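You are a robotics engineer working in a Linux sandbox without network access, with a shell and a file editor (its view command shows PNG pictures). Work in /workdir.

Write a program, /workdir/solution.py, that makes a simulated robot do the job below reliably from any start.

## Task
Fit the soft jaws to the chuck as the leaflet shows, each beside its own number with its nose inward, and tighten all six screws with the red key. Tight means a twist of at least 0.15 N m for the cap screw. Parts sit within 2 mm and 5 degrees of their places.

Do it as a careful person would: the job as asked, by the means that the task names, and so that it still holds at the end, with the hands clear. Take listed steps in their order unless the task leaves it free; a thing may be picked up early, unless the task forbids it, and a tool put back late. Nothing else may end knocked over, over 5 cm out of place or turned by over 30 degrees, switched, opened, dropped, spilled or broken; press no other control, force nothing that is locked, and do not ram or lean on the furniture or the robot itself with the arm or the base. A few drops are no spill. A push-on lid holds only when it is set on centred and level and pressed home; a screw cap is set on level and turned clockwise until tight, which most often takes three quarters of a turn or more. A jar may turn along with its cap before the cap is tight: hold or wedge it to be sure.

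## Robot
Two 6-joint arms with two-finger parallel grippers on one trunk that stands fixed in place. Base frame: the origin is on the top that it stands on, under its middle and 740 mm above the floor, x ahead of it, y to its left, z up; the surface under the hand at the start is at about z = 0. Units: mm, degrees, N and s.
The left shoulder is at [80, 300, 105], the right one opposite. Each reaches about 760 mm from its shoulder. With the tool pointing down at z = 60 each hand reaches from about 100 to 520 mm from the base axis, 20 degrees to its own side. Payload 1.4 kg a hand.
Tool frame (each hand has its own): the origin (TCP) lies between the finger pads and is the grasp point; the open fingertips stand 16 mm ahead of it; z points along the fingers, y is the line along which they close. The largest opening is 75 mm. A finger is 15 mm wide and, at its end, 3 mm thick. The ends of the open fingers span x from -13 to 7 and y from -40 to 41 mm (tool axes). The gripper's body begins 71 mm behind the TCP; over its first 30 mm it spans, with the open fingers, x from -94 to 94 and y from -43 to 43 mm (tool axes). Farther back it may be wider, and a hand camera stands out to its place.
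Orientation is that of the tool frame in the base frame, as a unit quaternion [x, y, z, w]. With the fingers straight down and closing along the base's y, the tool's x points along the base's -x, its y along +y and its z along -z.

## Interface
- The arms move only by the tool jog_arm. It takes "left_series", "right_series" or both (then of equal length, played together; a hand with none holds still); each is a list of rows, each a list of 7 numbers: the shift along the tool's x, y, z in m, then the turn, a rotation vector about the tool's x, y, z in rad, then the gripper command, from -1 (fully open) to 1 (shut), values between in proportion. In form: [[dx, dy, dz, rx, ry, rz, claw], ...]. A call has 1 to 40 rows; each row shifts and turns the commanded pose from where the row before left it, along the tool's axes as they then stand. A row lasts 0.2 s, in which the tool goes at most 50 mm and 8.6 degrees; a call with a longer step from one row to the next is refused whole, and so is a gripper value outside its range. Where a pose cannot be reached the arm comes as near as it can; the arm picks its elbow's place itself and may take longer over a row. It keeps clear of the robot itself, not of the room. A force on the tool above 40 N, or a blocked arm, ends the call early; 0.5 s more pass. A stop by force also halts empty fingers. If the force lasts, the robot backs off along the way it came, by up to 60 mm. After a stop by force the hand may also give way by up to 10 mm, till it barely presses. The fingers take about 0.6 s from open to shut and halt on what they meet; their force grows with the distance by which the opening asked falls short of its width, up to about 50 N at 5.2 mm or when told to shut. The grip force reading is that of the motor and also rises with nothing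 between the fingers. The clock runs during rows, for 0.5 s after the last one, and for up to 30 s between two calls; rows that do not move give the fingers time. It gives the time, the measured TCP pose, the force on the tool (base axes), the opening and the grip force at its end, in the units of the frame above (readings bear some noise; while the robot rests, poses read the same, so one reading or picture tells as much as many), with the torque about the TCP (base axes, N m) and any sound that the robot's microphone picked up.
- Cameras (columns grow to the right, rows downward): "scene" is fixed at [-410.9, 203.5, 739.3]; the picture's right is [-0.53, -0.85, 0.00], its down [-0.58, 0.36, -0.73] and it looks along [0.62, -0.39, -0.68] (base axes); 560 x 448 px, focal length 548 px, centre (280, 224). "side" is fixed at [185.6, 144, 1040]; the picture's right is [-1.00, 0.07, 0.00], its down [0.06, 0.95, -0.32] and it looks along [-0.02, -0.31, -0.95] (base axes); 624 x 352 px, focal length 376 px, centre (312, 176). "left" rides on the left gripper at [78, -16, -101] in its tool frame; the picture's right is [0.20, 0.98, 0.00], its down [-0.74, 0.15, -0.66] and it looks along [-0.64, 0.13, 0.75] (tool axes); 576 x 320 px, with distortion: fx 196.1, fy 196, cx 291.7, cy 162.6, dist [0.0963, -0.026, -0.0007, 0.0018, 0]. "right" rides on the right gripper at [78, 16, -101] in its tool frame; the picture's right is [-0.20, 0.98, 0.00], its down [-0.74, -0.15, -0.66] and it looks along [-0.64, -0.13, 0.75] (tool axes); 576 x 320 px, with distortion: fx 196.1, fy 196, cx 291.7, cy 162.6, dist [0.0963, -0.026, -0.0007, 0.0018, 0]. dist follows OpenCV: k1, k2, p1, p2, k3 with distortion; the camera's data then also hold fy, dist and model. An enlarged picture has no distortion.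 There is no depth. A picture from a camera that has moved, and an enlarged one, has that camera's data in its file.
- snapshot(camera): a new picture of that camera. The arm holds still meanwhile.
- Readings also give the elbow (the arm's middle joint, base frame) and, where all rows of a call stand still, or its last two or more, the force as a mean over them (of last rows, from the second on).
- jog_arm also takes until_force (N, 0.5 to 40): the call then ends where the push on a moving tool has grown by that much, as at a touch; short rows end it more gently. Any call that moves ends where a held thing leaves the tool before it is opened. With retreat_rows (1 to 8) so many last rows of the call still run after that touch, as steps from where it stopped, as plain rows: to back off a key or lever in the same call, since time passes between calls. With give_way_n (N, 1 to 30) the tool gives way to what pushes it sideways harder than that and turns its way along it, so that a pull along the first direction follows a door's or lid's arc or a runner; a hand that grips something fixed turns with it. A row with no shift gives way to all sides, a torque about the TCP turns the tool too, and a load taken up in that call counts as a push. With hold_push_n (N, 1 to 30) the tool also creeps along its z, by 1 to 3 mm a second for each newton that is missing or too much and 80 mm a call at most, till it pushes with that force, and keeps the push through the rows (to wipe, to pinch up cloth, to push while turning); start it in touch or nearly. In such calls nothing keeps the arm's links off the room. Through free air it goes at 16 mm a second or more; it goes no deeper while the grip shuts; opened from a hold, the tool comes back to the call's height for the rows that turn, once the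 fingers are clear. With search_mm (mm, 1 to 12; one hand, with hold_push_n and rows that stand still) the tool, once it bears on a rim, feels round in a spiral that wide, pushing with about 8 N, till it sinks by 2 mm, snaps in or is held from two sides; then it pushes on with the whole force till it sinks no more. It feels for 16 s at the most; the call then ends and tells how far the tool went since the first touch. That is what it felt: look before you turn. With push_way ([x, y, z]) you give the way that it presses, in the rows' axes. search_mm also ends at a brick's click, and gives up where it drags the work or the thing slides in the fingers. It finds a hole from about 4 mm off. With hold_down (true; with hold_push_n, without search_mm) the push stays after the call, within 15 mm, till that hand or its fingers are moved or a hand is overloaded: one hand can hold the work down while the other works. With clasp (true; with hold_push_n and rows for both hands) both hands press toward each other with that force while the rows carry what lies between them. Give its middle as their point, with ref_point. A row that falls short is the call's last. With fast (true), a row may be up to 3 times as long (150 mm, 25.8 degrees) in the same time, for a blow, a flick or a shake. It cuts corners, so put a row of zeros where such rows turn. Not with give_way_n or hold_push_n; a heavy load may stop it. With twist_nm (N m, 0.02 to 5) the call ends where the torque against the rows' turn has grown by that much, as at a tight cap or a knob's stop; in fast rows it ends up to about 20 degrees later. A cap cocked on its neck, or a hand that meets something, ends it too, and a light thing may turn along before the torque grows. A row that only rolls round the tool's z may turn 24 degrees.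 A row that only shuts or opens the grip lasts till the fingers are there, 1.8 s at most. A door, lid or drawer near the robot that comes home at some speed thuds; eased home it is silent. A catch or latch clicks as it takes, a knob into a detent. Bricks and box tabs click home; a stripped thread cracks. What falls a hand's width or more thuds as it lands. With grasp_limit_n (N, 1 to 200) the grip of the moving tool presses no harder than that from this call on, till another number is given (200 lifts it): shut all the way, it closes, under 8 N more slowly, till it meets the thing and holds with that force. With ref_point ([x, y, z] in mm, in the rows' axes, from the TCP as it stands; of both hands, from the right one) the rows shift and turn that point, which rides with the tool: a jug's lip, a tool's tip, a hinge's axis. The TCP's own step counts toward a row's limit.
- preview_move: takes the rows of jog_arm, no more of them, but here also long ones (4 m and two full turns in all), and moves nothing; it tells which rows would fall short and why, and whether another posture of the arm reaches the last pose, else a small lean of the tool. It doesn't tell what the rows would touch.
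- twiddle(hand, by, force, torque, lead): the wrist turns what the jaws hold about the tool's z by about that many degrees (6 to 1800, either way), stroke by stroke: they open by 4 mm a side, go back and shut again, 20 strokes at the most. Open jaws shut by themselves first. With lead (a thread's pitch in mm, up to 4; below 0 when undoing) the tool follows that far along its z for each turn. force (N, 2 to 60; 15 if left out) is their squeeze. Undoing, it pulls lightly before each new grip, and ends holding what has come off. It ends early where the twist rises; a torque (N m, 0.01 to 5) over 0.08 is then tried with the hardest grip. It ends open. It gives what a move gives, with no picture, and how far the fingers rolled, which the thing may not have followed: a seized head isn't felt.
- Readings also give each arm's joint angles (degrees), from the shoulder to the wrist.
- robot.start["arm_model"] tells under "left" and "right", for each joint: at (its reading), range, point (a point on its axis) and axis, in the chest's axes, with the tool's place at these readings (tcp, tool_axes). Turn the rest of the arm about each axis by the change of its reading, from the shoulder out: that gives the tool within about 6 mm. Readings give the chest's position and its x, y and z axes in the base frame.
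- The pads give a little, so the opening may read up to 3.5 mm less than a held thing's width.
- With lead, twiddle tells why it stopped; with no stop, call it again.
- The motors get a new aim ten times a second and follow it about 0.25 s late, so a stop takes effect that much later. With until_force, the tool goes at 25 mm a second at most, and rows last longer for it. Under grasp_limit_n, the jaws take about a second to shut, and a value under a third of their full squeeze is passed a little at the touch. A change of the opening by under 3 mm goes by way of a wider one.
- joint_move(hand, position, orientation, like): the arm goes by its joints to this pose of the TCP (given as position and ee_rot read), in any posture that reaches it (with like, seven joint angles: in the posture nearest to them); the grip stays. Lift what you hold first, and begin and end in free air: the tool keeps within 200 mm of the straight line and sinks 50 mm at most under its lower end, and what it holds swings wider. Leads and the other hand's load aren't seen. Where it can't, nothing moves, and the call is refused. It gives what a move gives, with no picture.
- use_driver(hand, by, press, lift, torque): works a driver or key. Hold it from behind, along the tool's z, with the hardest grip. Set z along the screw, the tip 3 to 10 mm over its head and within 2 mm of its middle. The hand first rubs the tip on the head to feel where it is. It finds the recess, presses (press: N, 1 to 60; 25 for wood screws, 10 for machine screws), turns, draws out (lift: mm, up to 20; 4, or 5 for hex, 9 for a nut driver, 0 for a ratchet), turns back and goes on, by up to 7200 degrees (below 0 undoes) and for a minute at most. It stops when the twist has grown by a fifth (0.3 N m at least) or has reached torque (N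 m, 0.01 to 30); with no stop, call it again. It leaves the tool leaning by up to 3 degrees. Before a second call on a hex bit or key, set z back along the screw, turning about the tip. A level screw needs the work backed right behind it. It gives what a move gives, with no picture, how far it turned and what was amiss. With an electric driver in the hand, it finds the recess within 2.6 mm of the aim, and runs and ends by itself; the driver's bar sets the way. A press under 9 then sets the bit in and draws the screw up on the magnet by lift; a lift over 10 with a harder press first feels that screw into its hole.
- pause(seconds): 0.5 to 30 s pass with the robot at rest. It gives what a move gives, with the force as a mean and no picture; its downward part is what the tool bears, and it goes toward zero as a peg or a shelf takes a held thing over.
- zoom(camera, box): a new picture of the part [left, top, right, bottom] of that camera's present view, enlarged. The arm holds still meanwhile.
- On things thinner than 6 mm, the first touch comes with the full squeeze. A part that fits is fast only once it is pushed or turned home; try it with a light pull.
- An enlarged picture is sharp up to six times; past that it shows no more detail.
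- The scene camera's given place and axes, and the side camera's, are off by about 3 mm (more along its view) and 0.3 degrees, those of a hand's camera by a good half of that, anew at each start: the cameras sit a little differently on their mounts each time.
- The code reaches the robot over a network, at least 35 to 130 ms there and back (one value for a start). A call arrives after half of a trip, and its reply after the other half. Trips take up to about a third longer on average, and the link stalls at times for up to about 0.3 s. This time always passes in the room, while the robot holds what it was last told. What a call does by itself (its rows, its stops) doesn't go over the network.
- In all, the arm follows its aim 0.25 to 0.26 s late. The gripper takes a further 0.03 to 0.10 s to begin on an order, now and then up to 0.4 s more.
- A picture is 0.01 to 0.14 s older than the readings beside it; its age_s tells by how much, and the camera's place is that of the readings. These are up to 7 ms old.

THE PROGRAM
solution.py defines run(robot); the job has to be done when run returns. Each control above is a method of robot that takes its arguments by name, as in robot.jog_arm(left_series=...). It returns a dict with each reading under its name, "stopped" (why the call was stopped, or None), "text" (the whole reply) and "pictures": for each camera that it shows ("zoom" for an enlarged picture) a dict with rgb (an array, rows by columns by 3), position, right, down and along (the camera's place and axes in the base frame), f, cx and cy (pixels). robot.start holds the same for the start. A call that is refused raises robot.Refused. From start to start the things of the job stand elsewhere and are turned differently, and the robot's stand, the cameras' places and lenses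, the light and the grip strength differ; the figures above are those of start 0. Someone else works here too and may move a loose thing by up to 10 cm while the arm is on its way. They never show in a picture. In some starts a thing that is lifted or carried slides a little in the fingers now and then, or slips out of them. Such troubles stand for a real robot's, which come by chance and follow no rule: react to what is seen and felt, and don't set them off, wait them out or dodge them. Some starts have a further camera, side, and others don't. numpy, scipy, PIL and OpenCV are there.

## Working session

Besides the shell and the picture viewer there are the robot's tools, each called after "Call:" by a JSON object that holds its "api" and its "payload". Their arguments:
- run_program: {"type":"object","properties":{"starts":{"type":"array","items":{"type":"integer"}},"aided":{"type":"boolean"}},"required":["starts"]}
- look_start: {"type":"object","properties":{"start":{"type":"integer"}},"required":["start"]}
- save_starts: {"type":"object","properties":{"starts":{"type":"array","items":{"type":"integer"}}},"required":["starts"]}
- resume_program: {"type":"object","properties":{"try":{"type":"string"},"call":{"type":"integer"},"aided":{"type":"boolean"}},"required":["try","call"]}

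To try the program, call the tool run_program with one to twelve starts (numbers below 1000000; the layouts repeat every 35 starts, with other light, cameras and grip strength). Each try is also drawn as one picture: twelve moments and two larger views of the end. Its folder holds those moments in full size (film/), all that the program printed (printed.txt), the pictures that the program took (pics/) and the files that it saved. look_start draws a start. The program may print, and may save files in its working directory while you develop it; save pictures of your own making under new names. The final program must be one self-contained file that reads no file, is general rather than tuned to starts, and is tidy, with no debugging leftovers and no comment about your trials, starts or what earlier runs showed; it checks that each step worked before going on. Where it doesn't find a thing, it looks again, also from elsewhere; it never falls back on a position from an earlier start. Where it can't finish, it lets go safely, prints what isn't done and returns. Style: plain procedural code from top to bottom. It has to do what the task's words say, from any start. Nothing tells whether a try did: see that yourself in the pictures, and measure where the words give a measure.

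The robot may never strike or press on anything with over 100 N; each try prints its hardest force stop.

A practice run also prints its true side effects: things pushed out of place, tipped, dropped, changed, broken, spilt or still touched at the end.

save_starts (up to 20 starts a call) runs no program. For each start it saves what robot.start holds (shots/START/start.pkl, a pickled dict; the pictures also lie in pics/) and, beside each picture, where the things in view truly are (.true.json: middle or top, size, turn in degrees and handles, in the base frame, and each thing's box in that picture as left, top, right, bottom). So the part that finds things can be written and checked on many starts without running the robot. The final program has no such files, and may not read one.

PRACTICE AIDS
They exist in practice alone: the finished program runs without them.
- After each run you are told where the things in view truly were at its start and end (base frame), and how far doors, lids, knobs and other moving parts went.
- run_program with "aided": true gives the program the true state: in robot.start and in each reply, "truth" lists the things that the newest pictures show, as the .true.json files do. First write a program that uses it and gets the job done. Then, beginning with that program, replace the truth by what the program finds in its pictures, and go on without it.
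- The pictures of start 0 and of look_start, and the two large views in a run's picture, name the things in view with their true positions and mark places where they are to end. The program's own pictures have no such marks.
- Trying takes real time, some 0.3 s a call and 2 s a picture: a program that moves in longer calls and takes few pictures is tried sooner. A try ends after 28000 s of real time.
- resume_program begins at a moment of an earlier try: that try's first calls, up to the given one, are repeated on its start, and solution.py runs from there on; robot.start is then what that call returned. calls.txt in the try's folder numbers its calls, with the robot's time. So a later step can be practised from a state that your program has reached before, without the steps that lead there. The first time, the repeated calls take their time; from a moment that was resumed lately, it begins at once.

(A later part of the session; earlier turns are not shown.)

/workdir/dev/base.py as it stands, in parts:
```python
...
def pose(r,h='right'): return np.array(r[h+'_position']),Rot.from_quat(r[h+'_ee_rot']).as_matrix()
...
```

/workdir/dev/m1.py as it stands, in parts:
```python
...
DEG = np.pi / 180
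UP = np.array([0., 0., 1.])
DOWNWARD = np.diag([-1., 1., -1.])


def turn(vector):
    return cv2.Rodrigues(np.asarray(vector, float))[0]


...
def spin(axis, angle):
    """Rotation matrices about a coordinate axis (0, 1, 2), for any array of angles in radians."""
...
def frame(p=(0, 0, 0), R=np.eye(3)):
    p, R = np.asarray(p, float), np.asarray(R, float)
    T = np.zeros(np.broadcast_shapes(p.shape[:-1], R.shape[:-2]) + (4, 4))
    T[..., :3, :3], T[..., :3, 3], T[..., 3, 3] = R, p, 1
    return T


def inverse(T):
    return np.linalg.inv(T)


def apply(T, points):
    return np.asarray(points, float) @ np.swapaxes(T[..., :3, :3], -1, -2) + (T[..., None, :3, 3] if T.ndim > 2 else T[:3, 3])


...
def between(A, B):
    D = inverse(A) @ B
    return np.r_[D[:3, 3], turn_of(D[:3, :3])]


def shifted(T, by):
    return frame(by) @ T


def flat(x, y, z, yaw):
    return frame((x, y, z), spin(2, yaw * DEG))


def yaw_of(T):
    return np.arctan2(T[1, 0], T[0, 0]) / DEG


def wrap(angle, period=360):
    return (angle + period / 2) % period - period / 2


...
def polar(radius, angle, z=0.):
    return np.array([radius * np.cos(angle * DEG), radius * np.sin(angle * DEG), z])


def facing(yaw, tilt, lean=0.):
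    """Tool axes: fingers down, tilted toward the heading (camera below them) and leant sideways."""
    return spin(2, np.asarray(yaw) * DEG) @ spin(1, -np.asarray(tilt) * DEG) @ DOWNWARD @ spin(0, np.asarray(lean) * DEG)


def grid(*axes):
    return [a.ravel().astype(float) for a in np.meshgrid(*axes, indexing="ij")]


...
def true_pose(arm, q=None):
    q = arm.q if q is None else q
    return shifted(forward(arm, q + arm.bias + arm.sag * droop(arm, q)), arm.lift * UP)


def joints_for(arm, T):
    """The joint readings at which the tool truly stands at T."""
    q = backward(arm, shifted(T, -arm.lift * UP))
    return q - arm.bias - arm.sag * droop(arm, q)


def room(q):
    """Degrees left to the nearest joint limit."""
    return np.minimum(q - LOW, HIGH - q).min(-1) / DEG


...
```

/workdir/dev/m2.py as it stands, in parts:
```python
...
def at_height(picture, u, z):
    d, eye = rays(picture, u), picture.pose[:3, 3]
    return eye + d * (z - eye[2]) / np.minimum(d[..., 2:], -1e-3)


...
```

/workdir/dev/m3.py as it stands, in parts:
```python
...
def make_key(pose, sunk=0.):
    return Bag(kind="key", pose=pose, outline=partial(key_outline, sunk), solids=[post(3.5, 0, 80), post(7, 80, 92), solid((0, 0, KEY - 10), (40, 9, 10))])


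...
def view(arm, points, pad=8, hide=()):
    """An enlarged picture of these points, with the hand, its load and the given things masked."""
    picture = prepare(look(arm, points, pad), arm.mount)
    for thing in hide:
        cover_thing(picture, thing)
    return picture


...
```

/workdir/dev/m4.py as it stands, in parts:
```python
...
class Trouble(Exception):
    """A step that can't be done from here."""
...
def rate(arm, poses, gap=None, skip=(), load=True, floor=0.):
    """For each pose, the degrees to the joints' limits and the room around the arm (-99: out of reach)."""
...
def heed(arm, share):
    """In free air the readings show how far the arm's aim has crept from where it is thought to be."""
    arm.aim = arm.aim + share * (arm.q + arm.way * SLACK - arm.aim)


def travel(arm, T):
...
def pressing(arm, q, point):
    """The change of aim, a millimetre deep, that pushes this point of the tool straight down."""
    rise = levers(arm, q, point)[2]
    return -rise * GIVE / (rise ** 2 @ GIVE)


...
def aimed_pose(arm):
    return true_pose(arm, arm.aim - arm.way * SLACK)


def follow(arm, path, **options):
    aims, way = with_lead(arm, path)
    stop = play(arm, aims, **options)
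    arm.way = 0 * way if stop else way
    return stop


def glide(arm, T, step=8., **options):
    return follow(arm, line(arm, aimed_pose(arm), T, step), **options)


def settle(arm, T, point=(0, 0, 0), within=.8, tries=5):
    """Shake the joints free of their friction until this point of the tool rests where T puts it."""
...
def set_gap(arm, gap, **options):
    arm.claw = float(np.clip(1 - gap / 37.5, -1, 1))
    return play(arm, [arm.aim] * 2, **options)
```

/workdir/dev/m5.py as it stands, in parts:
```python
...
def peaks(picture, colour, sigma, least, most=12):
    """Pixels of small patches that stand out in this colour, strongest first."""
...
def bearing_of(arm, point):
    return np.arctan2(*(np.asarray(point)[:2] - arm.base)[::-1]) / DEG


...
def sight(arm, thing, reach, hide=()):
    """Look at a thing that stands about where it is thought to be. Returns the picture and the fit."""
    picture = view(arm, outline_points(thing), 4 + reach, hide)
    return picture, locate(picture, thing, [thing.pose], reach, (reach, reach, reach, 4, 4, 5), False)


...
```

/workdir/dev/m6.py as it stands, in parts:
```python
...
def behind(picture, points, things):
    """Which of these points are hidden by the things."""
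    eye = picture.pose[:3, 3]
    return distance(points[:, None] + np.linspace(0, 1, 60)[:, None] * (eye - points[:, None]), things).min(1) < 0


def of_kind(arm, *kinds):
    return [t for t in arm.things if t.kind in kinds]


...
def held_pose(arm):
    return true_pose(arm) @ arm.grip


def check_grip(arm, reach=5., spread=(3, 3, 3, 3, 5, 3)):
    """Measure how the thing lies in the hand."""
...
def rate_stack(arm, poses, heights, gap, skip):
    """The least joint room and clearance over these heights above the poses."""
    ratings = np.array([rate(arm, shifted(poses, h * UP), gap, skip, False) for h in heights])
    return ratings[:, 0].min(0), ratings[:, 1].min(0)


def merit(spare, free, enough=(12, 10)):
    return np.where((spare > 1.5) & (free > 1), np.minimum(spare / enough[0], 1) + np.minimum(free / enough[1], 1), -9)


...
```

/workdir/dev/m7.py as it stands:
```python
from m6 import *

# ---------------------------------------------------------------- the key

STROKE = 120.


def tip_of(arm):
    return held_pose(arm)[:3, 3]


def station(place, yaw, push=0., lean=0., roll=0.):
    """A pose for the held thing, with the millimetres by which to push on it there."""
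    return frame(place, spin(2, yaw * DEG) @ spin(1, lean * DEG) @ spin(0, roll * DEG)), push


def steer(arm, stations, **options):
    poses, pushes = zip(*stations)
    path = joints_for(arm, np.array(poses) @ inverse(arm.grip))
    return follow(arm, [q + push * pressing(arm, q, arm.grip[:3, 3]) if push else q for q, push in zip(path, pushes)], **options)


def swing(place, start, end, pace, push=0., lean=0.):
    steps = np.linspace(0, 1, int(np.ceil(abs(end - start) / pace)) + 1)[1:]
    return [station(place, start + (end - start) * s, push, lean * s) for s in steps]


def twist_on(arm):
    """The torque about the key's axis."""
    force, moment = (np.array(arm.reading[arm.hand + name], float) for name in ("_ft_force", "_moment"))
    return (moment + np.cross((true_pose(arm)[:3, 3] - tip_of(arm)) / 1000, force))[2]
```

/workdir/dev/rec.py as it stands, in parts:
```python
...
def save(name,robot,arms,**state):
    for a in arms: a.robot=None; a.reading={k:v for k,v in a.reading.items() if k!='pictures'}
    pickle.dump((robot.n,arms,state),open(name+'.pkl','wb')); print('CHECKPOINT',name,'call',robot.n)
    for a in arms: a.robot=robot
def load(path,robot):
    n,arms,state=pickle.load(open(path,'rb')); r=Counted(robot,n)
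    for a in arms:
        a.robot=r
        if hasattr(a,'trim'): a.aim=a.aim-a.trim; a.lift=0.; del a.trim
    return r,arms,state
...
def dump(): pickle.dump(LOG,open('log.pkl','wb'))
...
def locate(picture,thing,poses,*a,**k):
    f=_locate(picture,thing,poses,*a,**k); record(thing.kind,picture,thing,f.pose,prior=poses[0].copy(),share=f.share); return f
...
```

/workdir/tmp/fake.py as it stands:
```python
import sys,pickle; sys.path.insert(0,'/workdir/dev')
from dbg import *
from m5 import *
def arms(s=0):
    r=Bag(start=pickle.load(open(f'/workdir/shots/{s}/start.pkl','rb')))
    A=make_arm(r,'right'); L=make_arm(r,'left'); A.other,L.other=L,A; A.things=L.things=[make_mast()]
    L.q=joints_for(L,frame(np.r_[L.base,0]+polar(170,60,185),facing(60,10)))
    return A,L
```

```bash
cd /workdir; cat >> dev/m7.py <<'EOF'


SOCKET = 4.3


def rock(place, yaw):
    return [station(place + polar(r, 90 * i), yaw + a, 12) for i, (a, r) in enumerate(zip((5, 5, -5, -5, 0), (1, 1, 1, 1, 0)))]


def lift_out(arm, level):
    tip, yaw = tip_of(arm), yaw_of(held_pose(arm))
    return [station([*tip[:2], z], yaw) for z in np.linspace(tip[2], level, 4)[1:]]


def is_caught(arm):
    """A tip that sits in the socket can't be swept to either side."""
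    tip, yaw, ends = tip_of(arm), yaw_of(held_pose(arm)), []
    for side in (90, -90):
        steer(arm, [station(tip + polar(4, yaw + side), yaw, 2)] * 2)
        ends.append(tip_of(arm))
    print("      hold", np.linalg.norm(ends[0] - ends[1]).round(1))
    return np.linalg.norm(ends[0] - ends[1]) < 4.3


def drag_in(arm, head, yaw):
    """Drag the leaning tip over the head till its edge catches, then rock it upright and round till it drops."""
    way = polar(1, yaw)
    steer(arm, [station(head - 2 * way + z * UP, yaw, 0, lean) for z, lean in ((6, 4), (4, 8), (3, 8))])
    heed(arm, .6)
    cone = [station(head + polar(2, yaw + a), yaw, 9, lean * np.cos(a * DEG), -lean * np.sin(a * DEG)) for a, lean in zip(range(0, 600, 60), np.linspace(7, 0, 10))]
    steer(arm, [station(head + x * way, yaw, push, 8) for x, push in ((-2, 3), (-2, 9), (0, 9), (2, 9), (4, 9), (4, 9))] + cone + rock(head, yaw))
    for turned in (0, 33):
        if tip_of(arm)[2] > head[2] - 2.7:
            steer(arm, [station(head + polar(1, 90 * i), yaw - turned - 5.5 * i, 12) for i in range(7)] + rock(head, yaw - turned - 33))
EOF
cat > solution.py <<'EOF'
import sys,pickle,time; sys.path.insert(0,'/workdir/dev')
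from m7 import *
from rec import *
D6=np.array([1,1,1,DEG,DEG,DEG])
def run(robot):
    robot,(A,L),S=load('/workdir/runs/021_start5/key.pkl',robot); jaws=S['jaws']
    def truth():
        r=robot.zoom(camera='scene',box=[295,175,388,250])
        print('   truth',[(t['centre'],t['yaw'],t['tilt']) for t in r['truth'] if t['name'][:3] in('cap','t-h') and abs(t['centre'][0]-415)+abs(t['centre'][1]+221)<30])
    J=jaws[0].pose@frame((0,0,30)); b=bearing_of(A,J[:3,3]); nose=apply(J,(26,0,0)); y0,y1=b+60,b-60
    steer(A,[station(nose+z*UP,y0) for z in (14,10,6)]); heed(A,.7)
    c=apply(J,(13,0,5)); c00=c.copy()
    steer(A,[station(nose+12*UP,y0)]*2+[station(c+6*UP,y0)])
    def search(c):
        for dx,dy in ((0,0),(0,0),(0,2.5),(0,-2.5),(3,0),(-3,0),(3,3),(3,-3),(-3,3),(-3,-3)):
            p=c+polar(dx,y0)+polar(dy,y0+90)
            steer(A,lift_out(A,c[2]+5)+swing(c+6*UP,yaw_of(held_pose(A)),y0,8))
            drag_in(A,p,y0); t=tip_of(A); print('   search',dx,dy,t-c00,round(yaw_of(held_pose(A))-y0))
            if t[2]<c[2]-2.7 and is_caught(A): return t
    t0=time.time(); truth(); fresh=True; stop=None
    for n in range(30):
        if not fresh:
            hv=tip_of(A)-c
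            steer(A,[station(c+z*UP,y0+3,p) for z,p in ((2,0),(0,2),(0,8))]+rock(c,y0+2)); p0=tip_of(A); print(n,'hover',hv,'in',p0-c,round(twist_on(A),2))
            if p0[2]>c[2]-3:
                steer(A,rock(c,y0+2)); p0=tip_of(A); print('  again',p0-c)
            fresh=p0[2]>c[2]-3 or np.linalg.norm((p0-c)[:2])>3
        if fresh:
            p0=search(c)
            if p0 is None: break
        ya=yaw_of(held_pose(A)); end=y1 if ya-y1>90 else ya-60*np.floor((ya-y1+15)/60)
        stop=steer(A,swing(p0,ya,end,7.5 if n<15 else 5,8),twist_nm=.25); p1=tip_of(A); y=yaw_of(held_pose(A)); print('   end',p1-c00,round(wrap(y-end),1),round(twist_on(A),2),A.reading['right_ft_force'],stop)
        if stop: break
        steer(A,lift_out(A,p1[2]+8))
        R0,R1=spin(2,ya*DEG)[:2,:2],spin(2,y*DEG)[:2,:2]; e=.5*np.linalg.solve(R0-R1,(p1-p0)[:2]) if ya-y>90 else np.zeros(2)
        A.grip=A.grip@frame((0,0,170))@frame(R=turn([e[1]/170,-e[0]/170,0]))@frame((0,0,-170))
        c=np.r_[p0[:2]+R0@e if fresh else .4*c[:2]+.6*p0[:2]+R0@e,p0[2]+SOCKET-.4]; print('   e',e); fresh=False
        y0=y1+120 if abs(end-y1)<1 else end+60*np.round((b+60-end)/60); y1=y0-120
        steer(A,swing(c+4*UP,y,y0+3,8)); heed(A,.4)
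        if n%5==4: truth()
    print('time',time.time()-t0); truth(); g=A.grip.copy(); check_grip(A,5,(3,3,3,1,1,1)); A.grip=g
    save('tight',robot,[A,L],**S)
    if stop:
        p=tip_of(A); y=yaw_of(held_pose(A))
        for d in (0,0,1,2,3,4,6,8,10,13,16,20):
            steer(A,[station(p,y-d,8)]*2); print('push',d,round(wrap(yaw_of(held_pose(A))-y),2),tip_of(A)-p,round(twist_on(A),2),A.reading['right_moment'],A.reading['right_ft_force'],A.gap)
            if d in (4,10,20): truth()
        print(robot.last['text'])
    dump()
EOF
```

```text
(no output)
```

Call:
{"api": "resume_program", "payload": {"try": "021_start5", "call": 255, "aided": true}}

```text
start 5: the program ran to its end; ended at 552 s after 83 calls; force stops 0; side effects: ch key is still touched; picture: runs/025_start5/film.png
truly, at the start (base frame, mm): soft jaw middle [226.0, 51.0, 15.0], turned 136.0 degrees; soft jaw middle [139.0, -73.0, 15.0], turned -160.0 degrees; soft jaw middle [263.0, -135.0, 15.0], turned -31.0 degrees; cap screw middle [432.0, -352.0, 18.0], turned -99.0 degrees; cap screw middle [457.0, -466.0, 18.0], turned -104.0 degrees; cap screw middle [485.0, -540.0, 18.0], turned 5.0 degrees; cap screw middle [506.0, -336.0, 18.0], turned -76.0 degrees; cap screw middle [555.0, -392.0, 24.0], turned 45.0 degrees; cap screw middle [600.0, -395.0, 18.0], turned -12.0 degrees; g clamp middle [269.0, 382.0, 13.0], turned -60.0 degrees; chuck leaflet middle [557.0, -5.0, 133.0], turned -32.0 degrees
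truly, at the end (base frame, mm): soft jaw middle [418.0, -218.0, 77.0], turned 45.0 degrees; soft jaw middle [139.0, -73.0, 15.0], turned -160.0 degrees; soft jaw middle [397.0, -296.0, 77.0], turned -75.0 degrees; cap screw middle [415.0, -221.0, 81.0], turned -71.0 degrees; cap screw middle [457.0, -466.0, 18.0], turned -104.0 degrees; cap screw middle [637.0, -192.0, 5.0], turned 40.0 degrees; cap screw middle [403.0, -317.0, 81.0], turned 66.0 degrees; cap screw middle [396.0, -292.0, 81.0], turned 58.0 degrees; cap screw middle [600.0, -395.0, 18.0], turned -12.0 degrees; t-handle hex key middle [599.0, -248.0, 28.0], turned 57.0 degrees; chuck leaflet middle [557.0, -5.0, 133.0], turned -32.0 degrees; g clamp middle [269.0, 382.0, 13.0], turned -60.0 degrees; duct tape middle [-49.0, 714.0, 24.0], turned -45.0 degrees
 0 0 [-1.38 -1.64 -5.25] -33
      hold 2.8
   end [-2.37  1.78 -5.67] 0.6 0.07 [-1.4, -1.7, -0.4] None
   e [0. 0.]
1 hover [169.45 -26.84  -3.51] in [144.66 -32.01 -25.04] -0.01
   search 0 0 [128.3  -30.76 -24.36] -7
      hold 10.9
   search 0 0 [-37.05  14.08   9.04] -63
   search 0 2.5 [117.64 -24.52 -12.34] -6
      hold 6.1
   search 0 -2.5 [132.57 -27.5  -18.76] -7
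      hold 4.0
   end [114.35 -24.63 -24.07] 0.8 0.03 [-2.3, -1.7, -2.4] None
   e [4.1  3.84]
2 hover [107.21 -18.17 -78.56] in [107.7  -25.56 -84.84] 0.03
   search 0 0 [231.42 -47.72 -99.77] -8
      hold 8.0
   search 0 0 [231.9  -31.83 -73.74] -5
      hold 0.8
   end [202.36 -10.78 -56.29] 3.5 0.03 [-1.6, -0.7, -1.1] None
   e [10.65  2.46]
3 hover [-20.05  20.92 -35.61] in [ -9.92  20.72 -37.19] -0.02
   search 0 0 [ 221.47    2.18 -108.73] -3
      hold 1.4
   end [ 218.38  -10.88 -102.54] -1.7 0.07 [-1.5, -1.8, 4.3] None
   e [-2.38  3.11]
4 hover [-11.43  10.93  -5.6 ] in [-10.97  34.16 -17.08] -0.16
   search 0 0 [ 194.18    9.64 -165.32] -3
      hold 0.8
   end [ 188.83   21.91 -157.38] 108.2 0.02 [-1.6, 0.6, -0.3] stopped in row 3 (right hand): the torque grew by the amount asked; the commanded pose is now the measured one
time 116.86523580551147
   truth []
in hand 0.18 13 [ 1.37 -1.68  3.77 -0.04  0.14  0.01] [2.62 0.74 0.34 0.61 0.96 1.  ] gap 17.3
CHECKPOINT tight call 323
push 0 -1.33 [18.07  3.06  8.48] -0.1 [-0.28, -0.18, 0.0] [-7.3, -1.1, 12.7] 17.1
push 0 -1.61 [ 7.11  5.   -6.08] -0.07 [0.09, -0.19, -0.04] [-2.0, -1.1, 10.2] 17.1
push 1 -1.92 [17.16  8.23 -5.36] -0.07 [0.1, -0.36, 0.0] [-4.8, -1.0, 8.9] 17.1
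push 2 -2.21 [ 1.71  9.95 -6.2 ] 0.09 [-0.15, -0.14, 0.04] [3.6, -0.8, 10.3] 17.1
push 3 -3.48 [-1.96 10.4  -6.76] 0.06 [-0.12, -0.14, 0.02] [2.5, -0.3, 8.4] 17.1
push 4 -3.81 [-5.32 10.69 -5.97] 0.07 [-0.11, -0.11, 0.08] [-0.7, -0.3, 8.8] 17.1
   truth []
push 6 -5.88 [-5.05  5.46 -6.94] 0.03 [0.11, 0.05, 0.0] [3.5, -1.0, 4.7] 17.1
push 8 -7.85 [-9.14 -1.23 -9.39] 0.05 [0.05, 0.05, 0.02] [4.1, -0.6, 3.8] 17.1
push 10 -9.9 [-5.18 -0.64 -4.55] 0.02 [0.05, 0.06, 0.0] [2.0, -0.3, 3.2] 17.1
   truth [([415.0, -221.0, 81.0], -71.0, 0)]
push 13 -12.75 [-5.63 -0.51 -4.57] 0.01 [0.05, 0.09, 0.0] [1.5, -1.1, 3.4] 17.1
push 16 -15.79 [-1.27 -3.39 -4.13] 0.09 [-0.35, 0.18, 0.05] [4.6, 1.0, 2.8] 17.1
push 20 -19.62 [ 7.53 -5.68 -4.28] 0.23 [-0.17, 0.09, 0.21] [2.6, -0.5, 2.6] 17.1
   truth [([415.0, -221.0, 81.0], -71.0, 0)]
5.97 times; it has an f, cx and cy of its own
```

```bash
cd /workdir; python - <<'EOF'
s=open('solution.py').read()
s=s.replace("end=y1 if ya-y1>90 else ya-60*np.floor((ya-y1+15)/60)","end=y1")
s=s.replace("        y0=y1+120 if abs(end-y1)<1 else end+60*np.round((b+60-end)/60); y1=y0-120\n","")
s=s.replace("if ya-y>90","if ya-y>70")
open('solution.py','w').write(s)
s=open('dev/m7.py').read()
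s=s.replace("""    return follow(arm, [q + push""","""    if room(path).min() < -1.5:
        raise Trouble("that is out of the " + arm.hand + " arm's reach")
    return follow(arm, [q + push""")
open('dev/m7.py','w').write(s)
EOF
```

```text
(no output)
```

Call:
{"api": "resume_program", "payload": {"try": "021_start5", "call": 255, "aided": true}}

```text
start 5: the program ran to its end; ended at 679 s after 138 calls; force stops 0; side effects: ch key is still touched; picture: runs/026_start5/film.png
truly, at the start (base frame, mm): soft jaw middle [226.0, 51.0, 15.0], turned 136.0 degrees; soft jaw middle [139.0, -73.0, 15.0], turned -160.0 degrees; soft jaw middle [263.0, -135.0, 15.0], turned -31.0 degrees; cap screw middle [432.0, -352.0, 18.0], turned -99.0 degrees; cap screw middle [457.0, -466.0, 18.0], turned -104.0 degrees; cap screw middle [485.0, -540.0, 18.0], turned 5.0 degrees; cap screw middle [506.0, -336.0, 18.0], turned -76.0 degrees; cap screw middle [555.0, -392.0, 24.0], turned 45.0 degrees; cap screw middle [600.0, -395.0, 18.0], turned -12.0 degrees; g clamp middle [269.0, 382.0, 13.0], turned -60.0 degrees; chuck leaflet middle [557.0, -5.0, 133.0], turned -32.0 degrees
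truly, at the end (base frame, mm): soft jaw middle [418.0, -218.0, 77.0], turned 45.0 degrees; soft jaw middle [139.0, -73.0, 15.0], turned -160.0 degrees; soft jaw middle [397.0, -296.0, 77.0], turned -75.0 degrees; cap screw middle [415.0, -221.0, 76.0], turned -43.0 degrees; cap screw middle [457.0, -466.0, 18.0], turned -104.0 degrees; cap screw middle [637.0, -192.0, 5.0], turned 40.0 degrees; cap screw middle [403.0, -317.0, 81.0], turned 66.0 degrees; cap screw middle [396.0, -292.0, 81.0], turned 58.0 degrees; cap screw middle [600.0, -395.0, 18.0], turned -12.0 degrees; t-handle hex key middle [416.0, -221.0, 144.0], turned 8.0 degrees; g clamp middle [269.0, 382.0, 13.0], turned -60.0 degrees; chuck leaflet middle [557.0, -5.0, 133.0], turned -32.0 degrees; duct tape middle [-49.0, 714.0, 24.0], turned -45.0 degrees
r [-1.15 -1.73  3.93] in [ 1.97 -0.56  0.29] -0.01
  again [ 1.75 -0.13  0.52]
   search 0 0 [ 1.2   1.48 -6.25] 0
      hold 2.0
   end [ 1.87 -0.43 -6.18] 0.1 0.07 [-0.9, -2.3, 1.9] None
   e [-0.58 -0.04]
   truth [([415.0, -221.0, 77.0], -99.0, 0), ([414.0, -223.0, 153.0], 77.0, 2)]
10 hover [-0.87 -1.29  3.79] in [ 0.67 -0.34  0.2 ] -0.06
  again [ 0.73 -0.35  0.2 ]
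   search 0 0 [ 1.31  1.49 -6.27] 0
      hold 2.0
   end [ 1.71 -0.55 -6.19] 0.1 0.03 [-0.8, -2.0, 1.3] None
   e [-0.6   0.04]
11 hover [-0.71 -0.75  3.81] in [ 0.68 -0.56  0.3 ] -0.07
  again [ 0.61 -0.06  0.17]
   search 0 0 [ 1.43  1.66 -6.61] 0
      hold 2.1
   end [ 1.68 -0.37 -6.4 ] 0.0 0.05 [-0.3, -1.8, -0.1] None
   e [-0.58  0.08]
12 hover [-1.16 -1.8   3.47] in [0.96 0.01 0.36] -0.08
  again [0.91 0.22 0.45]
   search 0 0 [ 1.22  1.72 -6.89] 0
      hold 2.1
   end [ 3.14  0.84 -5.85] 71.6 -0.0 [0.0, 0.1, -0.5] stopped in row 8 (right hand): the torque grew by the amount asked; the commanded pose is now the measured one
time 258.0715563297272
   truth [([415.0, -221.0, 76.0], -28.0, 0), ([415.0, -221.0, 144.0], 26.0, 1)]
in hand 0.84 48 [ 0.78  0.24 -2.9   0.5   0.12 -0.  ] [1.   0.23 0.21 0.22 0.89 1.  ] gap 16.9
CHECKPOINT tight call 378
push 0 -0.03 [-0.35  0.13 -0.3 ] 0.03 [-0.02, -0.03, 0.03] [0.2, 0.0, -0.1] 16.9
push 0 -0.03 [-0.35  0.13 -0.3 ] 0.07 [-0.05, -0.04, 0.07] [-0.8, -0.2, 0.0] 16.9
push 1 -0.36 [-0.59  1.35 -0.36] 0.09 [-0.03, -0.03, 0.09] [-0.5, -1.8, 1.5] 16.9
push 2 -1.06 [-0.74  0.82 -0.38] 0.15 [-0.05, -0.07, 0.15] [-0.7, -1.5, 1.7] 16.9
push 3 -1.91 [-0.62  0.77 -0.45] 0.28 [-0.04, -0.1, 0.28] [-1.4, -1.4, 1.3] 16.9
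push 4 -2.8 [-0.8   0.88 -0.57] 0.32 [0.04, -0.11, 0.32] [-2.8, -2.1, 1.5] 16.9
   truth [([415.0, -221.0, 76.0], -29.0, 0), ([416.0, -221.0, 144.0], 24.0, 1)]
push 6 -4.73 [-0.63  0.78 -0.52] 0.39 [0.0, -0.12, 0.39] [-1.9, -1.2, 1.8] 16.9
push 8 -6.2 [-0.62  0.71 -0.43] 0.3 [0.03, -0.13, 0.29] [-0.8, -1.7, 1.9] 16.9
push 10 -8.32 [-0.68  0.36 -0.25] 0.41 [0.07, -0.17, 0.4] [0.2, -1.7, 0.6] 16.9
   truth [([415.0, -221.0, 76.0], -34.0, 0), ([416.0, -221.0, 144.0], 18.0, 1)]
push 13 -11.59 [-0.86  0.29 -0.2 ] 0.49 [0.12, -0.03, 0.48] [-1.2, -2.5, 2.0] 16.9
push 16 -14.23 [-0.78  0.32 -0.4 ] 0.49 [0.09, -0.08, 0.48] [-1.0, -2.3, 1.1] 16.9
push 20 -18.41 [-1.1   0.3  -0.58] 0.55 [0.19, -0.18, 0.54] [-1.9, -4.2, 1.2] 17.1
   truth [([415.0, -221.0, 76.0], -43.0, 0), ([416.0, -221.0, 144.0], 8.0, 1)]
5.97 times; it has an f, cx and cy of its own
```

```bash
cd /workdir; head -75 runs/026_start5/printed.txt | cut -c1-200; ls runs/026_start5 runs/026_start5/film
```

```text
   truth [([415.0, -221.0, 81.0], -18.0, 0), ([417.0, -220.0, 160.0], 74.0, 0)]
   search 0 0 [-1.73 -2.02 -5.16] -33
      hold 2.6
   end [-1.39  2.43 -5.77] 0.6 0.07 [-0.6, -1.9, 0.7] None
   e [ 1.63 -0.08]
1 hover [-0.21  0.15  4.67] in [ 0.62 -1.4  -0.07] -0.07
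  again [ 0.38 -0.78 -0.2 ]
   search 0 0 [ 0.42 -0.99 -5.92] 0
      hold 1.1
   end [-0.2   0.52 -5.89] 0.5 -0.02 [-0.8, -0.8, 2.7] None
   e [0.47 0.06]
2 hover [-0.92  0.18  4.11] in [ 0.91 -0.32  0.5 ] -0.01
  again [ 0.03  0.81 -3.82]
   end [ 0.9   0.58 -5.54] 0.1 0.04 [-0.3, -2.2, -0.2] None
   e [ 0.05 -0.13]
3 hover [-0.82  0.61  3.76] in [ 0.04  0.85 -4.1 ] -0.03
   end [ 1.12 -0.06 -5.91] 0.0 0.04 [-0.6, -3.3, 0.3] None
   e [-0.28 -0.05]
4 hover [-1.05 -0.33  5.65] in [0.08 0.24 0.28] -0.01
  again [ 0.33  1.52 -0.68]
   search 0 0 [ 1.    0.94 -5.87] 0
      hold 2.1
   end [ 1.37 -0.52 -5.93] -0.0 0.0 [-0.1, -0.6, 1.5] None
   e [-0.43  0.01]
   truth [([415.0, -221.0, 80.0], 141.0, 0), ([415.0, -222.0, 156.0], 77.0, 2)]
5 hover [-0.13 -0.    3.75] in [-0.19 -1.37  0.36] -0.06
  again [0.23 0.08 0.28]
   search 0 0 [ 0.99  0.96 -6.05] 0
      hold 1.3
   end [ 1.32 -0.19 -6.02] -0.0 0.03 [0.4, -2.5, 0.4] None
   e [-0.34 -0.01]
6 hover [-1.63 -0.63  4.46] in [ 0.97 -1.52  0.21] -0.01
  again [ 0.81 -1.4   0.3 ]
   search 0 0 [ 1.42  1.32 -6.33] 0
      hold 2.2
   end [ 1.4  -0.42 -6.15] -0.3 0.04 [0.6, -3.8, -0.7] None
   e [-0.48  0.13]
7 hover [-1.29 -0.97  3.38] in [0.71 0.21 0.46] -0.04
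  again [ 1.19 -0.84  0.59]
   search 0 0 [ 1.2   1.24 -6.31] 0
      hold 1.5
   end [ 1.91 -0.24 -6.26] -0.2 0.0 [0.3, -1.5, 0.5] None
   e [-0.47 -0.09]
8 hover [-0.67 -1.36  3.69] in [-0.58 -0.56  0.3 ] -0.09
  again [-0.55 -0.61  0.22]
   search 0 0 [ 1.42  1.48 -6.43] 0
      hold 1.3
   end [ 1.84 -0.61 -6.2 ] 0.2 0.04 [-0.8, -1.6, 2.1] None
   e [-0.61  0.04]
9 hover [-1.15 -1.73  3.93] in [ 1.97 -0.56  0.29] -0.01
  again [ 1.75 -0.13  0.52]
   search 0 0 [ 1.2   1.48 -6.25] 0
      hold 2.0
   end [ 1.87 -0.43 -6.18] 0.1 0.07 [-0.9, -2.3, 1.9] None
   e [-0.58 -0.04]
   truth [([415.0, -221.0, 77.0], -99.0, 0), ([414.0, -223.0, 153.0], 77.0, 2)]
10 hover [-0.87 -1.29  3.79] in [ 0.67 -0.34  0.2 ] -0.06
  again [ 0.73 -0.35  0.2 ]
   search 0 0 [ 1.31  1.49 -6.27] 0
      hold 2.0
   end [ 1.71 -0.55 -6.19] 0.1 0.03 [-0.8, -2.0, 1.3] None
   e [-0.6   0.04]
11 hover [-0.71 -0.75  3.81] in [ 0.68 -0.56  0.3 ] -0.07
  again [ 0.61 -0.06  0.17]
   search 0 0 [ 1.43  1.66 -6.61] 0
      hold 2.1
   end [ 1.68 -0.37 -6.4 ] 0.0 0.05 [-0.3, -1.8, -0.1] None
   e [-0.58  0.08]
12 hover [-1.16 -1.8   3.47] in [0.96 0.01 0.36] -0.08
  again [0.91 0.22 0.45]
   search 0 0 [ 1.22  1.72 -6.89] 0
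      hold 2.1
   end [ 3.14  0.84 -5.85] 71.6 -0.0 [0.0, 0.1, -0.5] stopped in row 8 (right hand): the torque grew by the amount asked; the commanded pose is now the measured one
time 258.0715563297272
   truth [([415.0, -221.0, 76.0], -28.0, 0), ([415.0, -221.0, 144.0], 26.0, 1)]
runs/026_start5:
calls.txt
film
film.png
log.pkl
pics
printed.txt
solution.py
tight.pkl

runs/026_start5/film:
00_382s.png
01_402s.png
02_424s.png
03_449s.png
04_473s.png
05_498s.png
06_526s.png
07_555s.png
08_584s.png
09_615s.png
10_649s.png
11_679s.png
```

View /workdir/runs/026_start5/film.png

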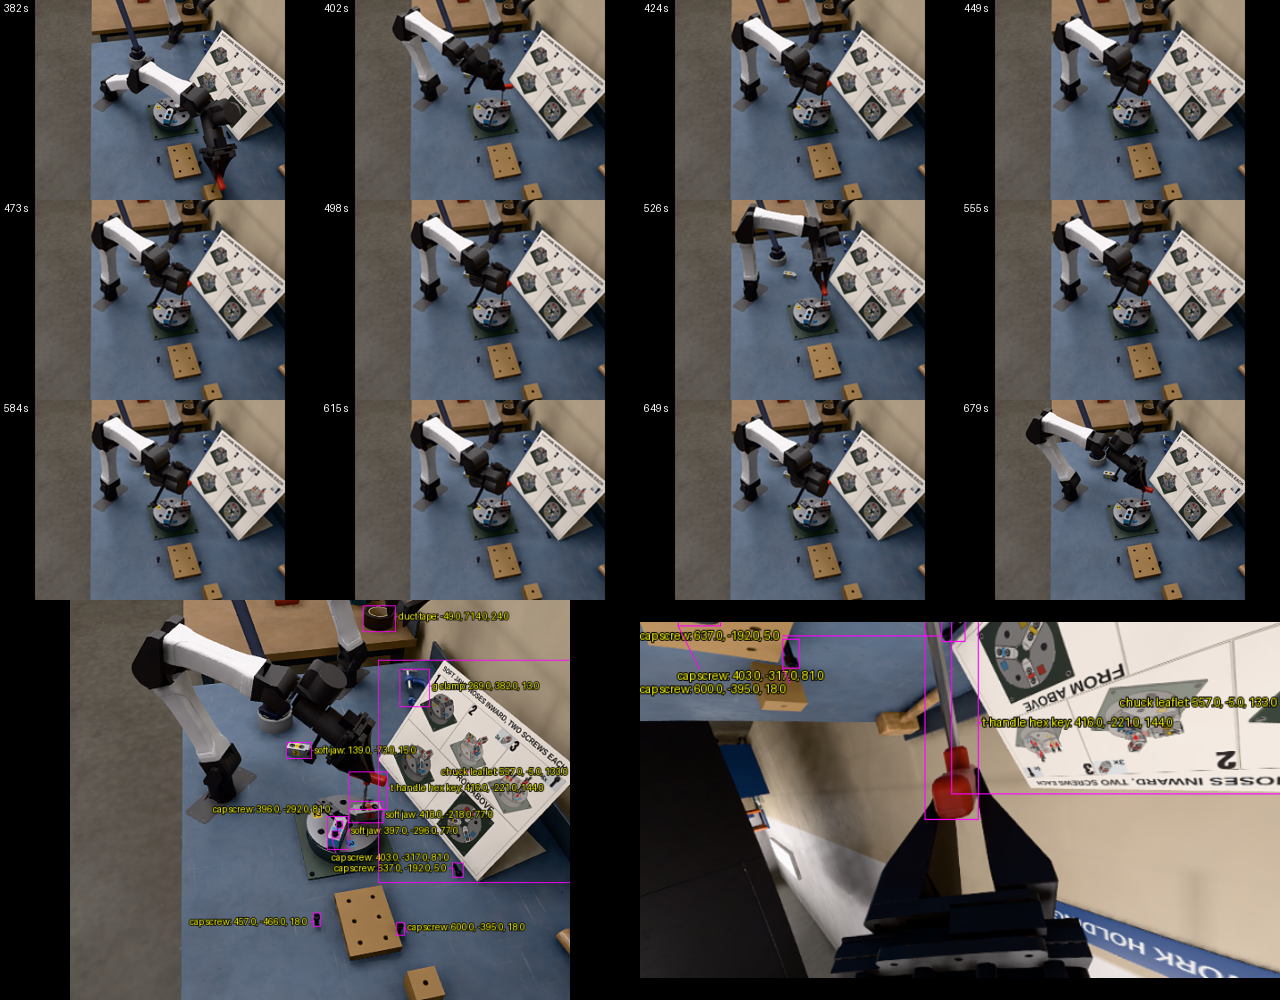

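```bash
cd /workdir; cat > tmp/win.py <<'EOF'
from fake import *
from m7 import *
A,L=arms(0)
for tilt in (35,40,45,50,55,60,65,70):
    R=facing(0,tilt); G=inverse(frame([-12,0,100]-R@[0,0,-6],R))
    out=[]
    for r in (230,280,330,380,430,480):
        head=np.r_[A.base,0]+polar(r,10,98); yaws=np.arange(-90,91,5.)
        ok=np.ones(len(yaws),bool); sp=np.full(len(yaws),99.)
        for z,lean in ((-10,0),(8,0)):
            P=frame(head+z*UP,spin(2,(yaws+10)*DEG)@spin(1,lean*DEG))@inverse(G); s,f=rate(A,P,17); sp=np.minimum(sp,s)
        P=frame(head+4*UP,spin(2,(yaws+10)*DEG)@spin(1,8*DEG))@inverse(G); s2,f=rate(A,P,17)
        a=yaws[sp>3]; b=yaws[s2>3]
        out.append('%d:[%s|%s] %.0f'%(r,'%d,%d'%(a.min(),a.max()) if len(a) else '-','%d'%b.max() if len(b) else '-',sp[abs(yaws)<=60].min()))
    print(tilt,'  '.join(out))
EOF
cd tmp && python win.py
```

```text
35 230:[-55,55|60] 2  280:[-60,60|65] 6  330:[-65,65|65] 8  380:[-60,60|55] 6  430:[-55,55|45] 1  480:[-45,45|5] -99
40 230:[-55,55|60] 2  280:[-60,60|65] 7  330:[-65,65|65] 10  380:[-65,65|60] 9  430:[-60,60|55] 6  480:[-50,50|40] -12
45 230:[-55,55|60] 1  280:[-60,60|65] 8  330:[-65,65|65] 12  380:[-65,65|65] 12  430:[-60,60|60] 10  480:[-55,55|50] 1
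50 230:[-55,55|60] 0  280:[-60,60|65] 8  330:[-65,65|70] 13  380:[-65,65|65] 15  430:[-65,65|65] 14  480:[-60,60|55] 8
55 230:[-55,55|60] -2  280:[-60,60|65] 8  330:[-65,65|70] 15  380:[-65,65|70] 18  430:[-65,65|65] 18  480:[-60,60|60] 14
60 230:[-50,50|60] -5  280:[-60,60|65] 8  330:[-65,65|70] 16  380:[-65,65|70] 21  430:[-65,65|65] 22  480:[-65,65|60] 21
65 230:[-50,50|60] -9  280:[-60,60|65] 6  330:[-65,65|70] 16  380:[-65,65|70] 16  430:[-65,65|70] 17  480:[-65,65|65] 18
70 230:[-50,50|55] -15  280:[-60,60|65] 4  330:[-65,65|65] 10  380:[-65,65|70] 11  430:[-65,65|70] 12  480:[-65,65|65] 13
```

```bash
cd /workdir; python - <<'EOF'
import re
s=open('dev/m1.py').read()
s=s.replace("DOWNWARD = np.diag([-1., 1., -1.])\n","DOWNWARD = np.diag([-1., 1., -1.])\ndbg = print  # DBG\nD6 = np.array([1, 1, 1, DEG, DEG, DEG])  # DBG\n")
open('dev/m1.py','w').write(s)
for f in ('m4','m5','m6'):
    s=open(f'dev/{f}.py').read()
    s=re.sub(r'(?m)^(\s*)print\(',r'\1dbg(',s)
    open(f'dev/{f}.py','w').write(s)
EOF
cat > dev/m7.py <<'EOF'
from m6 import *

# ---------------------------------------------------------------- feeling the way with a held screw or key


def tip_of(arm):
    return held_pose(arm)[:3, 3]


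def held_yaw(arm, near):
    return near + wrap(yaw_of(held_pose(arm)) - near)


def station(place, yaw, push=0., lean=0., roll=0.):
    """A pose for the held thing, with the millimetres by which to push on it there."""
    return frame(place, spin(2, yaw * DEG) @ spin(1, lean * DEG) @ spin(0, roll * DEG)), push


def steer(arm, stations, **options):
    poses, pushes = zip(*stations)
    path = joints_for(arm, np.array(poses) @ inverse(arm.grip))
    if room(path).min() < -2.5:
        raise Trouble("the " + arm.held.kind + " can't be brought there")
    return follow(arm, [q + push * pressing(arm, q, arm.grip[:3, 3]) if push else q for q, push in zip(path, pushes)], **options)


def swing(place, start, end, pace, push=0.):
    return [station(place, yaw, push) for yaw in np.linspace(start, end, int(np.ceil(abs(end - start) / pace + .01)) + 1)[1:]]


def straight(arm, level, yaw, step=4.):
    """Stations straight up or down from where the tip is."""
    tip = tip_of(arm)
    return [station([*tip[:2], z], yaw) for z in np.linspace(tip[2], level, int(abs(level - tip[2]) / step) + 2)[1:]]


def feel_in(arm, mouth, yaw, reach):
    """Rub the tip over the mouth of a hole, in a rosette, till it has dropped in."""
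    steer(arm, [station(mouth + z * UP, yaw, push) for z, push in ((3, 0), (1, 1), (0, 4), (0, 8), (0, 8))])
    for k in range(7):
        tip = tip_of(arm)
        dbg("   feel", k, tip - mouth)
        if tip[2] < mouth[2] - 3.5:
            steer(arm, [station([*tip[:2], mouth[2] - z], yaw, 6) for z in (2, 4, 6, 7)])
            dbg("   deeper", tip_of(arm) - mouth)
            if tip_of(arm)[2] < mouth[2] - 8:
                return True
        if k < 6:
            phase = 30 * np.arange(18 * k + 1, 18 * k + 19)
            steer(arm, [station(mouth + polar(reach * (1 + k / 8) * np.sin(a * DEG), a / 4.6), yaw, 8) for a in phase])
    return False


# ---------------------------------------------------------------- the key

SOCKET, PROUD, PITCH = 4.3, 6.5, 1.25
KEY_SPREAD = (2, 2, 2, 1, 1, 1)
PUSH = [8]


def spot_key(arm, picture):
    """Enlarge each red patch until one proves to be the key's handle, standing in its holder."""
    points = at_height(picture, peaks(picture, RED, 4., 8, 8), KEY)
    points = points[(np.linalg.norm(points - picture.pose[:3, 3], axis=1) < 750) & ~behind(picture, points, of_kind(arm, "chuck", "leaflet", "jaw"))]
    for point in points[:3]:
        close = view(arm, point + np.c_[tuple(grid((-50, 50), (-50, 50), (-80, 15)))], 2)
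        key, bearing = make_key(np.eye(4), 36), bearing_of(arm, point)
        found = locate(close, key, [flat(*point[:2], 10, bearing + yaw) for yaw in range(-84, 90, 12)], 35, (30, 30, 3, 1.5, 1.5, 10))
        dbg("key?", point, round(found.score, 2), round(found.share, 2), found.count, found.pose[:3, 3], round(yaw_of(found.pose)))
        if found.share > .6 and found.count > 35:
            key.pose = found.pose
            return key


def take_key(arm, key):
    """Hold the key deep between the fingers, along its handle, and draw it out. Returns where it stood."""
    yaw, tilt = grid((0, -8, 8, -16, 16), (50, 55, 60, 65, 70))
    R = facing(0 * tilt, tilt)
    holds, turns = frame([-12, 0, 99] - R @ [0, 0, -6], R), frame(R=spin(2, yaw * DEG))
    merits = merit(*rate_stack(arm, key.pose @ turns @ holds, (0, 25, 55), 44, [key]), (8, 10)) - np.abs(tilt - 55) / 60 - np.abs(yaw) / 40
    best = np.argmax(merits)
    if merits[best] < -5:
        raise Trouble("the key is out of reach")
    set_gap(arm, 44)
    travel(arm, shifted(key.pose @ turns[best] @ holds[best] @ frame((0, 0, -50)), 25 * UP))
    picture, found = sight(arm, key, 16)
    dbg("key hover", yaw[best], tilt[best], found.share, found.count, between(key.pose, found.pose) / D6, found.doubt)
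    if found.share < .55:
        raise Trouble("the key isn't where it was seen")
    key.pose = flat(*apply(found.pose, (0, 0, 90)) - 90 * UP, yaw_of(found.pose))
    home = key.pose @ turns[best]
    T = home @ holds[best]
    glide(arm, shifted(T, 8 * UP) @ frame((0, 0, -30)))
    heed(arm, .6)
    glide(arm, T, 5)
    close_on(arm, key, home, (14, 21))
    grasp = true_pose(arm)
    glide(arm, shifted(T, 55 * UP), 5)
    key.outline = make_key(home, 1).outline
    if check_grip(arm, 5, KEY_SPREAD).share < .5:
        raise Trouble("the key didn't come along")
    key.fresh_grip = arm.grip
    return flat(*(grasp @ arm.grip)[:3, 3], yaw_of(home))


def put_key(arm, home):
    key, yaw, foot = arm.held, yaw_of(home), home[:3, 3]
    travel(arm, shifted(home, 50 * UP) @ inverse(arm.grip))
    check_grip(arm, 6, KEY_SPREAD)
    settle(arm, shifted(home, 41 * UP) @ inverse(arm.grip), arm.grip[:3, 3])
    if not feel_in(arm, foot + 35 * UP, yaw, 4.5):
        steer(arm, straight(arm, foot[2] + 50, yaw))
        raise Trouble("the key doesn't find its holder")
    steer(arm, straight(arm, foot[2] + .5, yaw))
    dbg("key down", tip_of(arm) - foot)
    if tip_of(arm)[2] > foot[2] + 12:
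        raise Trouble("the key sticks in its holder")
    key.outline = make_key(home, 36).outline
    let_go(arm, 44)
    glide(arm, shifted(aimed_pose(arm) @ frame((0, 0, -50)), 25 * UP))


def plan_strokes(arm, head):
    """The yaws between which the arm can turn the key on this screw; they lie a multiple of 60 degrees apart."""
    turns, skip = np.arange(-80, 81, 2.5), of_kind(arm, "jaw", "screw")
    poses = frame(head, spin(2, (bearing_of(arm, head) + turns) * DEG))
    plain, leaning = (merit(*rate_stack(arm, poses @ frame(R=spin(1, lean * DEG)) @ inverse(arm.grip), heights, arm.gap, skip)) for lean, heights in ((0, (-10, 8)), (8, (4,))))
    for n in (48, 24):
        merits = [min(plain[i - n:i + 2].min(), leaning[i]) - abs(turns[i] - 1.25 * n) / 200 for i in range(n, len(turns) - 1)]
        if max(merits) > -5:
            start = bearing_of(arm, head) + turns[n + np.argmax(merits)]
            return start, start - 2.5 * n
    raise Trouble("there is no room to turn the key")


def twist_on(arm):
    """The torque that the key's tip meets."""
    force, moment = (np.array(arm.reading[arm.hand + name], float) for name in ("_ft_force", "_moment"))
    return (moment + np.cross((true_pose(arm)[:3, 3] - tip_of(arm)) / 1000, force))[2]


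def rock(place, yaw):
    return [station(place + polar(r, 90 * i), yaw + a, 12) for i, (a, r) in enumerate(zip((4, 4, -5, -5, 0), (1, 1, 1, 1, 0)))]


def is_caught(arm, yaw):
    """A tip that sits in the socket can't be swept to either side."""
    tip, ends = tip_of(arm), []
    for side in (90, -90):
        steer(arm, [station(tip + polar(4, yaw + side), yaw, 2)] * 2)
        ends.append(tip_of(arm))
    dbg("      hold", np.linalg.norm(ends[0] - ends[1]).round(1))
    return np.linalg.norm(ends[0] - ends[1]) < 4.3


def drag_in(arm, head, yaw):
    """Drag the leaning tip over the head till its edge catches, then rock it upright and round till it drops."""
    way = polar(1, yaw)
    steer(arm, straight(arm, head[2] + 5, held_yaw(arm, yaw)) + swing(head + 5 * UP, held_yaw(arm, yaw), yaw, 8)
          + [station(head - 2 * way + z * UP, yaw, 0, lean) for z, lean in ((5, 4), (4, 8), (3, 8))])
    heed(arm, .5)
    cone = [station(head + polar(2, yaw + a), yaw, 9, lean * np.cos(a * DEG), -lean * np.sin(a * DEG)) for a, lean in zip(range(0, 480, 60), np.linspace(7, 0, 8))]
    steer(arm, [station(head + x * way, yaw, push, 8) for x, push in ((-2, 3), (-2, 9), (0, 9), (2, 9), (4, 9), (4, 9))] + cone + rock(head, yaw))
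    for turned in (0, 33):
        if tip_of(arm)[2] > head[2] - 2.7:
            if not steer(arm, [station(head + polar(1, 90 * i), yaw - turned - 5.5 * i, 12) for i in range(7)], twist_nm=.25):
                steer(arm, rock(head, yaw - turned - 33))


def find_socket(arm, head, yaw, known):
    """Set the key into the screw whose head is about there. Returns whether it was where it was known to be."""
    for k, (ahead, aside) in enumerate([(0, 0), (0, 0), (0, 2.5), (0, -2.5), (3, 0), (-3, 0), (3, 3), (3, -3), (-3, 3), (-3, -3), (0, 5), (0, -5), (6, 0), (-6, 0)]):
        drag_in(arm, head + polar(ahead, yaw) + polar(aside, yaw + 90), yaw)
        miss = tip_of(arm) - head
        dbg("   entry", k, spin(2, -yaw * DEG) @ miss, round(held_yaw(arm, yaw) - yaw))
        if known and np.hypot(*miss[:2]) < 2.5 and abs(miss[2] + SOCKET) < 1.5:
            return True
        if miss[2] < -2.7 and np.hypot(*miss[:2]) < 9 and is_caught(arm, held_yaw(arm, yaw)):
            return False
    raise Trouble("the key doesn't find a screw's socket")


def wring(arm, yaw, end):
    """Turn on by a little at a time, till the twist is well past what is asked."""
    tip = tip_of(arm)
    for more in (3, 6, 9, 12):
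        if yaw - more > end - 4:
            steer(arm, [station(tip, yaw - more, 8)] * 2)
            dbg("   wring", more, round(twist_on(arm), 2))
            if more > 3 and twist_on(arm) > .34:
                steer(arm, [station(tip, held_yaw(arm, yaw) + 4)] * 2)
                return True
    return False


def tighten(arm, hole):
    """Turn one screw down in strokes till it is tight."""
    top = hole.jaw.pose @ frame((0, 0, 30))
    nose, place = apply(top, (27, 0, 0)) + arm.key_miss, apply(top, (hole.x, 0, 0)) + arm.key_miss
    start, end = plan_strokes(arm, place + PROUD * UP)
    travel(arm, flat(*nose + 22 * UP, start) @ inverse(arm.grip))
    check_grip(arm, 6, KEY_SPREAD)
    steer(arm, [station(nose + z * UP, start, push) for z, push in ((15, 0), (10, 0), (6, 0), (3, 1), (1, 4), (0, 9), (0, 9))])
    level = tip_of(arm)[2]
    dbg("strokes", start - bearing_of(arm, place), end - bearing_of(arm, place), "touch", tip_of(arm) - nose)
    if abs(level - nose[2]) > 7:
        raise Trouble("the key doesn't meet the jaw")
    head, yaw, turned = np.r_[place[:2], level + PROUD - hole.turned * PITCH / 360], start, 0.
    steer(arm, straight(arm, level + 13, start) + [station([*(nose + (place - nose) * s)[:2], level + 13], start) for s in (.25, .5, .75, 1)])
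    while turned < 3000:
        known = find_socket(arm, head, yaw, turned > 0)
        first, before = held_yaw(arm, yaw), tip_of(arm)
        stop = steer(arm, swing(before, first, end, 7.5, PUSH[0]), twist_nm=.25)
        last, after = held_yaw(arm, yaw), tip_of(arm)
        turned, hole.turned = turned + max(first - last, 30), hole.turned + first - last
        dbg("   stroke", round(hole.turned), after - place, round(after[2] - level, 1), round(last - end), round(twist_on(arm), 2), stop)
        if stop and wring(arm, last, end):
            hole.tight = True
            arm.key_miss = arm.key_miss + .5 * (after - place) * [1, 1, 0]
            steer(arm, straight(arm, level + 20, held_yaw(arm, yaw)))
            return
        head = np.r_[.4 * head[:2] + .6 * before[:2] if known else before[:2], min(before[2], after[2] + .5) + SOCKET - .3]
        if first - last > 50:
            R0, R1 = spin(2, first * DEG)[:2, :2], spin(2, last * DEG)[:2, :2]
            creep = np.clip(np.linalg.solve(R0 - R1, (after - before)[:2]) * (first - last) / 240, -1.5, 1.5)
            arm.grip = arm.grip @ frame((0, 0, 170)) @ frame(R=turn([creep[1] / 170, -creep[0] / 170, 0])) @ frame((0, 0, -170))
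            head[:2] += R0 @ creep
        yaw = last + 60 * ((start - last + 3) // 60)
    raise Trouble("a screw doesn't get tight")
EOF
cat >> dev/m6.py <<'EOF'


def close_on(arm, thing, pose, widths):
    """Shut the fingers on a thing that stands at this pose; their opening tells whether they have it."""
    before = arm.gap
    set_gap(arm, 0)
    dbg("grasp", thing.kind, arm.gap, arm.reading[arm.hand + "_grip_force"])
    if not widths[0] < arm.gap < widths[1]:
        set_gap(arm, before)
        glide(arm, shifted(aimed_pose(arm) @ frame((0, 0, -30)), 15 * UP))
        raise Trouble("the " + thing.kind + " wasn't caught")
    arm.held, arm.grip = thing, inverse(true_pose(arm)) @ pose


def let_go(arm, gap):
    arm.held.pose = held_pose(arm)
    arm.held = None
    set_gap(arm, gap)
EOF
cat > solution.py <<'EOF'
import sys,pickle,time; sys.path.insert(0,'/workdir/dev')
from m7 import *
from rec import *
def run(robot):
    robot,(A,L),S=load('/workdir/runs/015_start5/screws.pkl',robot); chuck=S['chuck']; jaws=S['jaws']; key=S['key']
    def truth():
        r=robot.zoom(camera='scene',box=[270,160,410,272])
        print('   truth',[(t['centre'],t['yaw'],t['tilt']) for t in r['truth'] if t['name'][:3] in('cap','t-h')])
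    A.key_miss=np.zeros(3)
    try:
        home=take_key(A,key); t0=time.time()
        for (k,x),push in zip([(0,13),(2,13),(2,-13)],(22,34,8)):
            PUSH[0]=push
            tighten(A,Bag(jaw=jaws[k],x=x,turned=0.,tight=False)); print('TIGHT',time.time()-t0,between(key.fresh_grip,A.grip)/D6); truth()
        put_key(A,home)
        home2=take_key(A,key); print(between(home,home2)/D6); put_key(A,home2)
    except Trouble as e: print('TROUBLE',e)
    dump()
EOF
```

```text
(no output)
```

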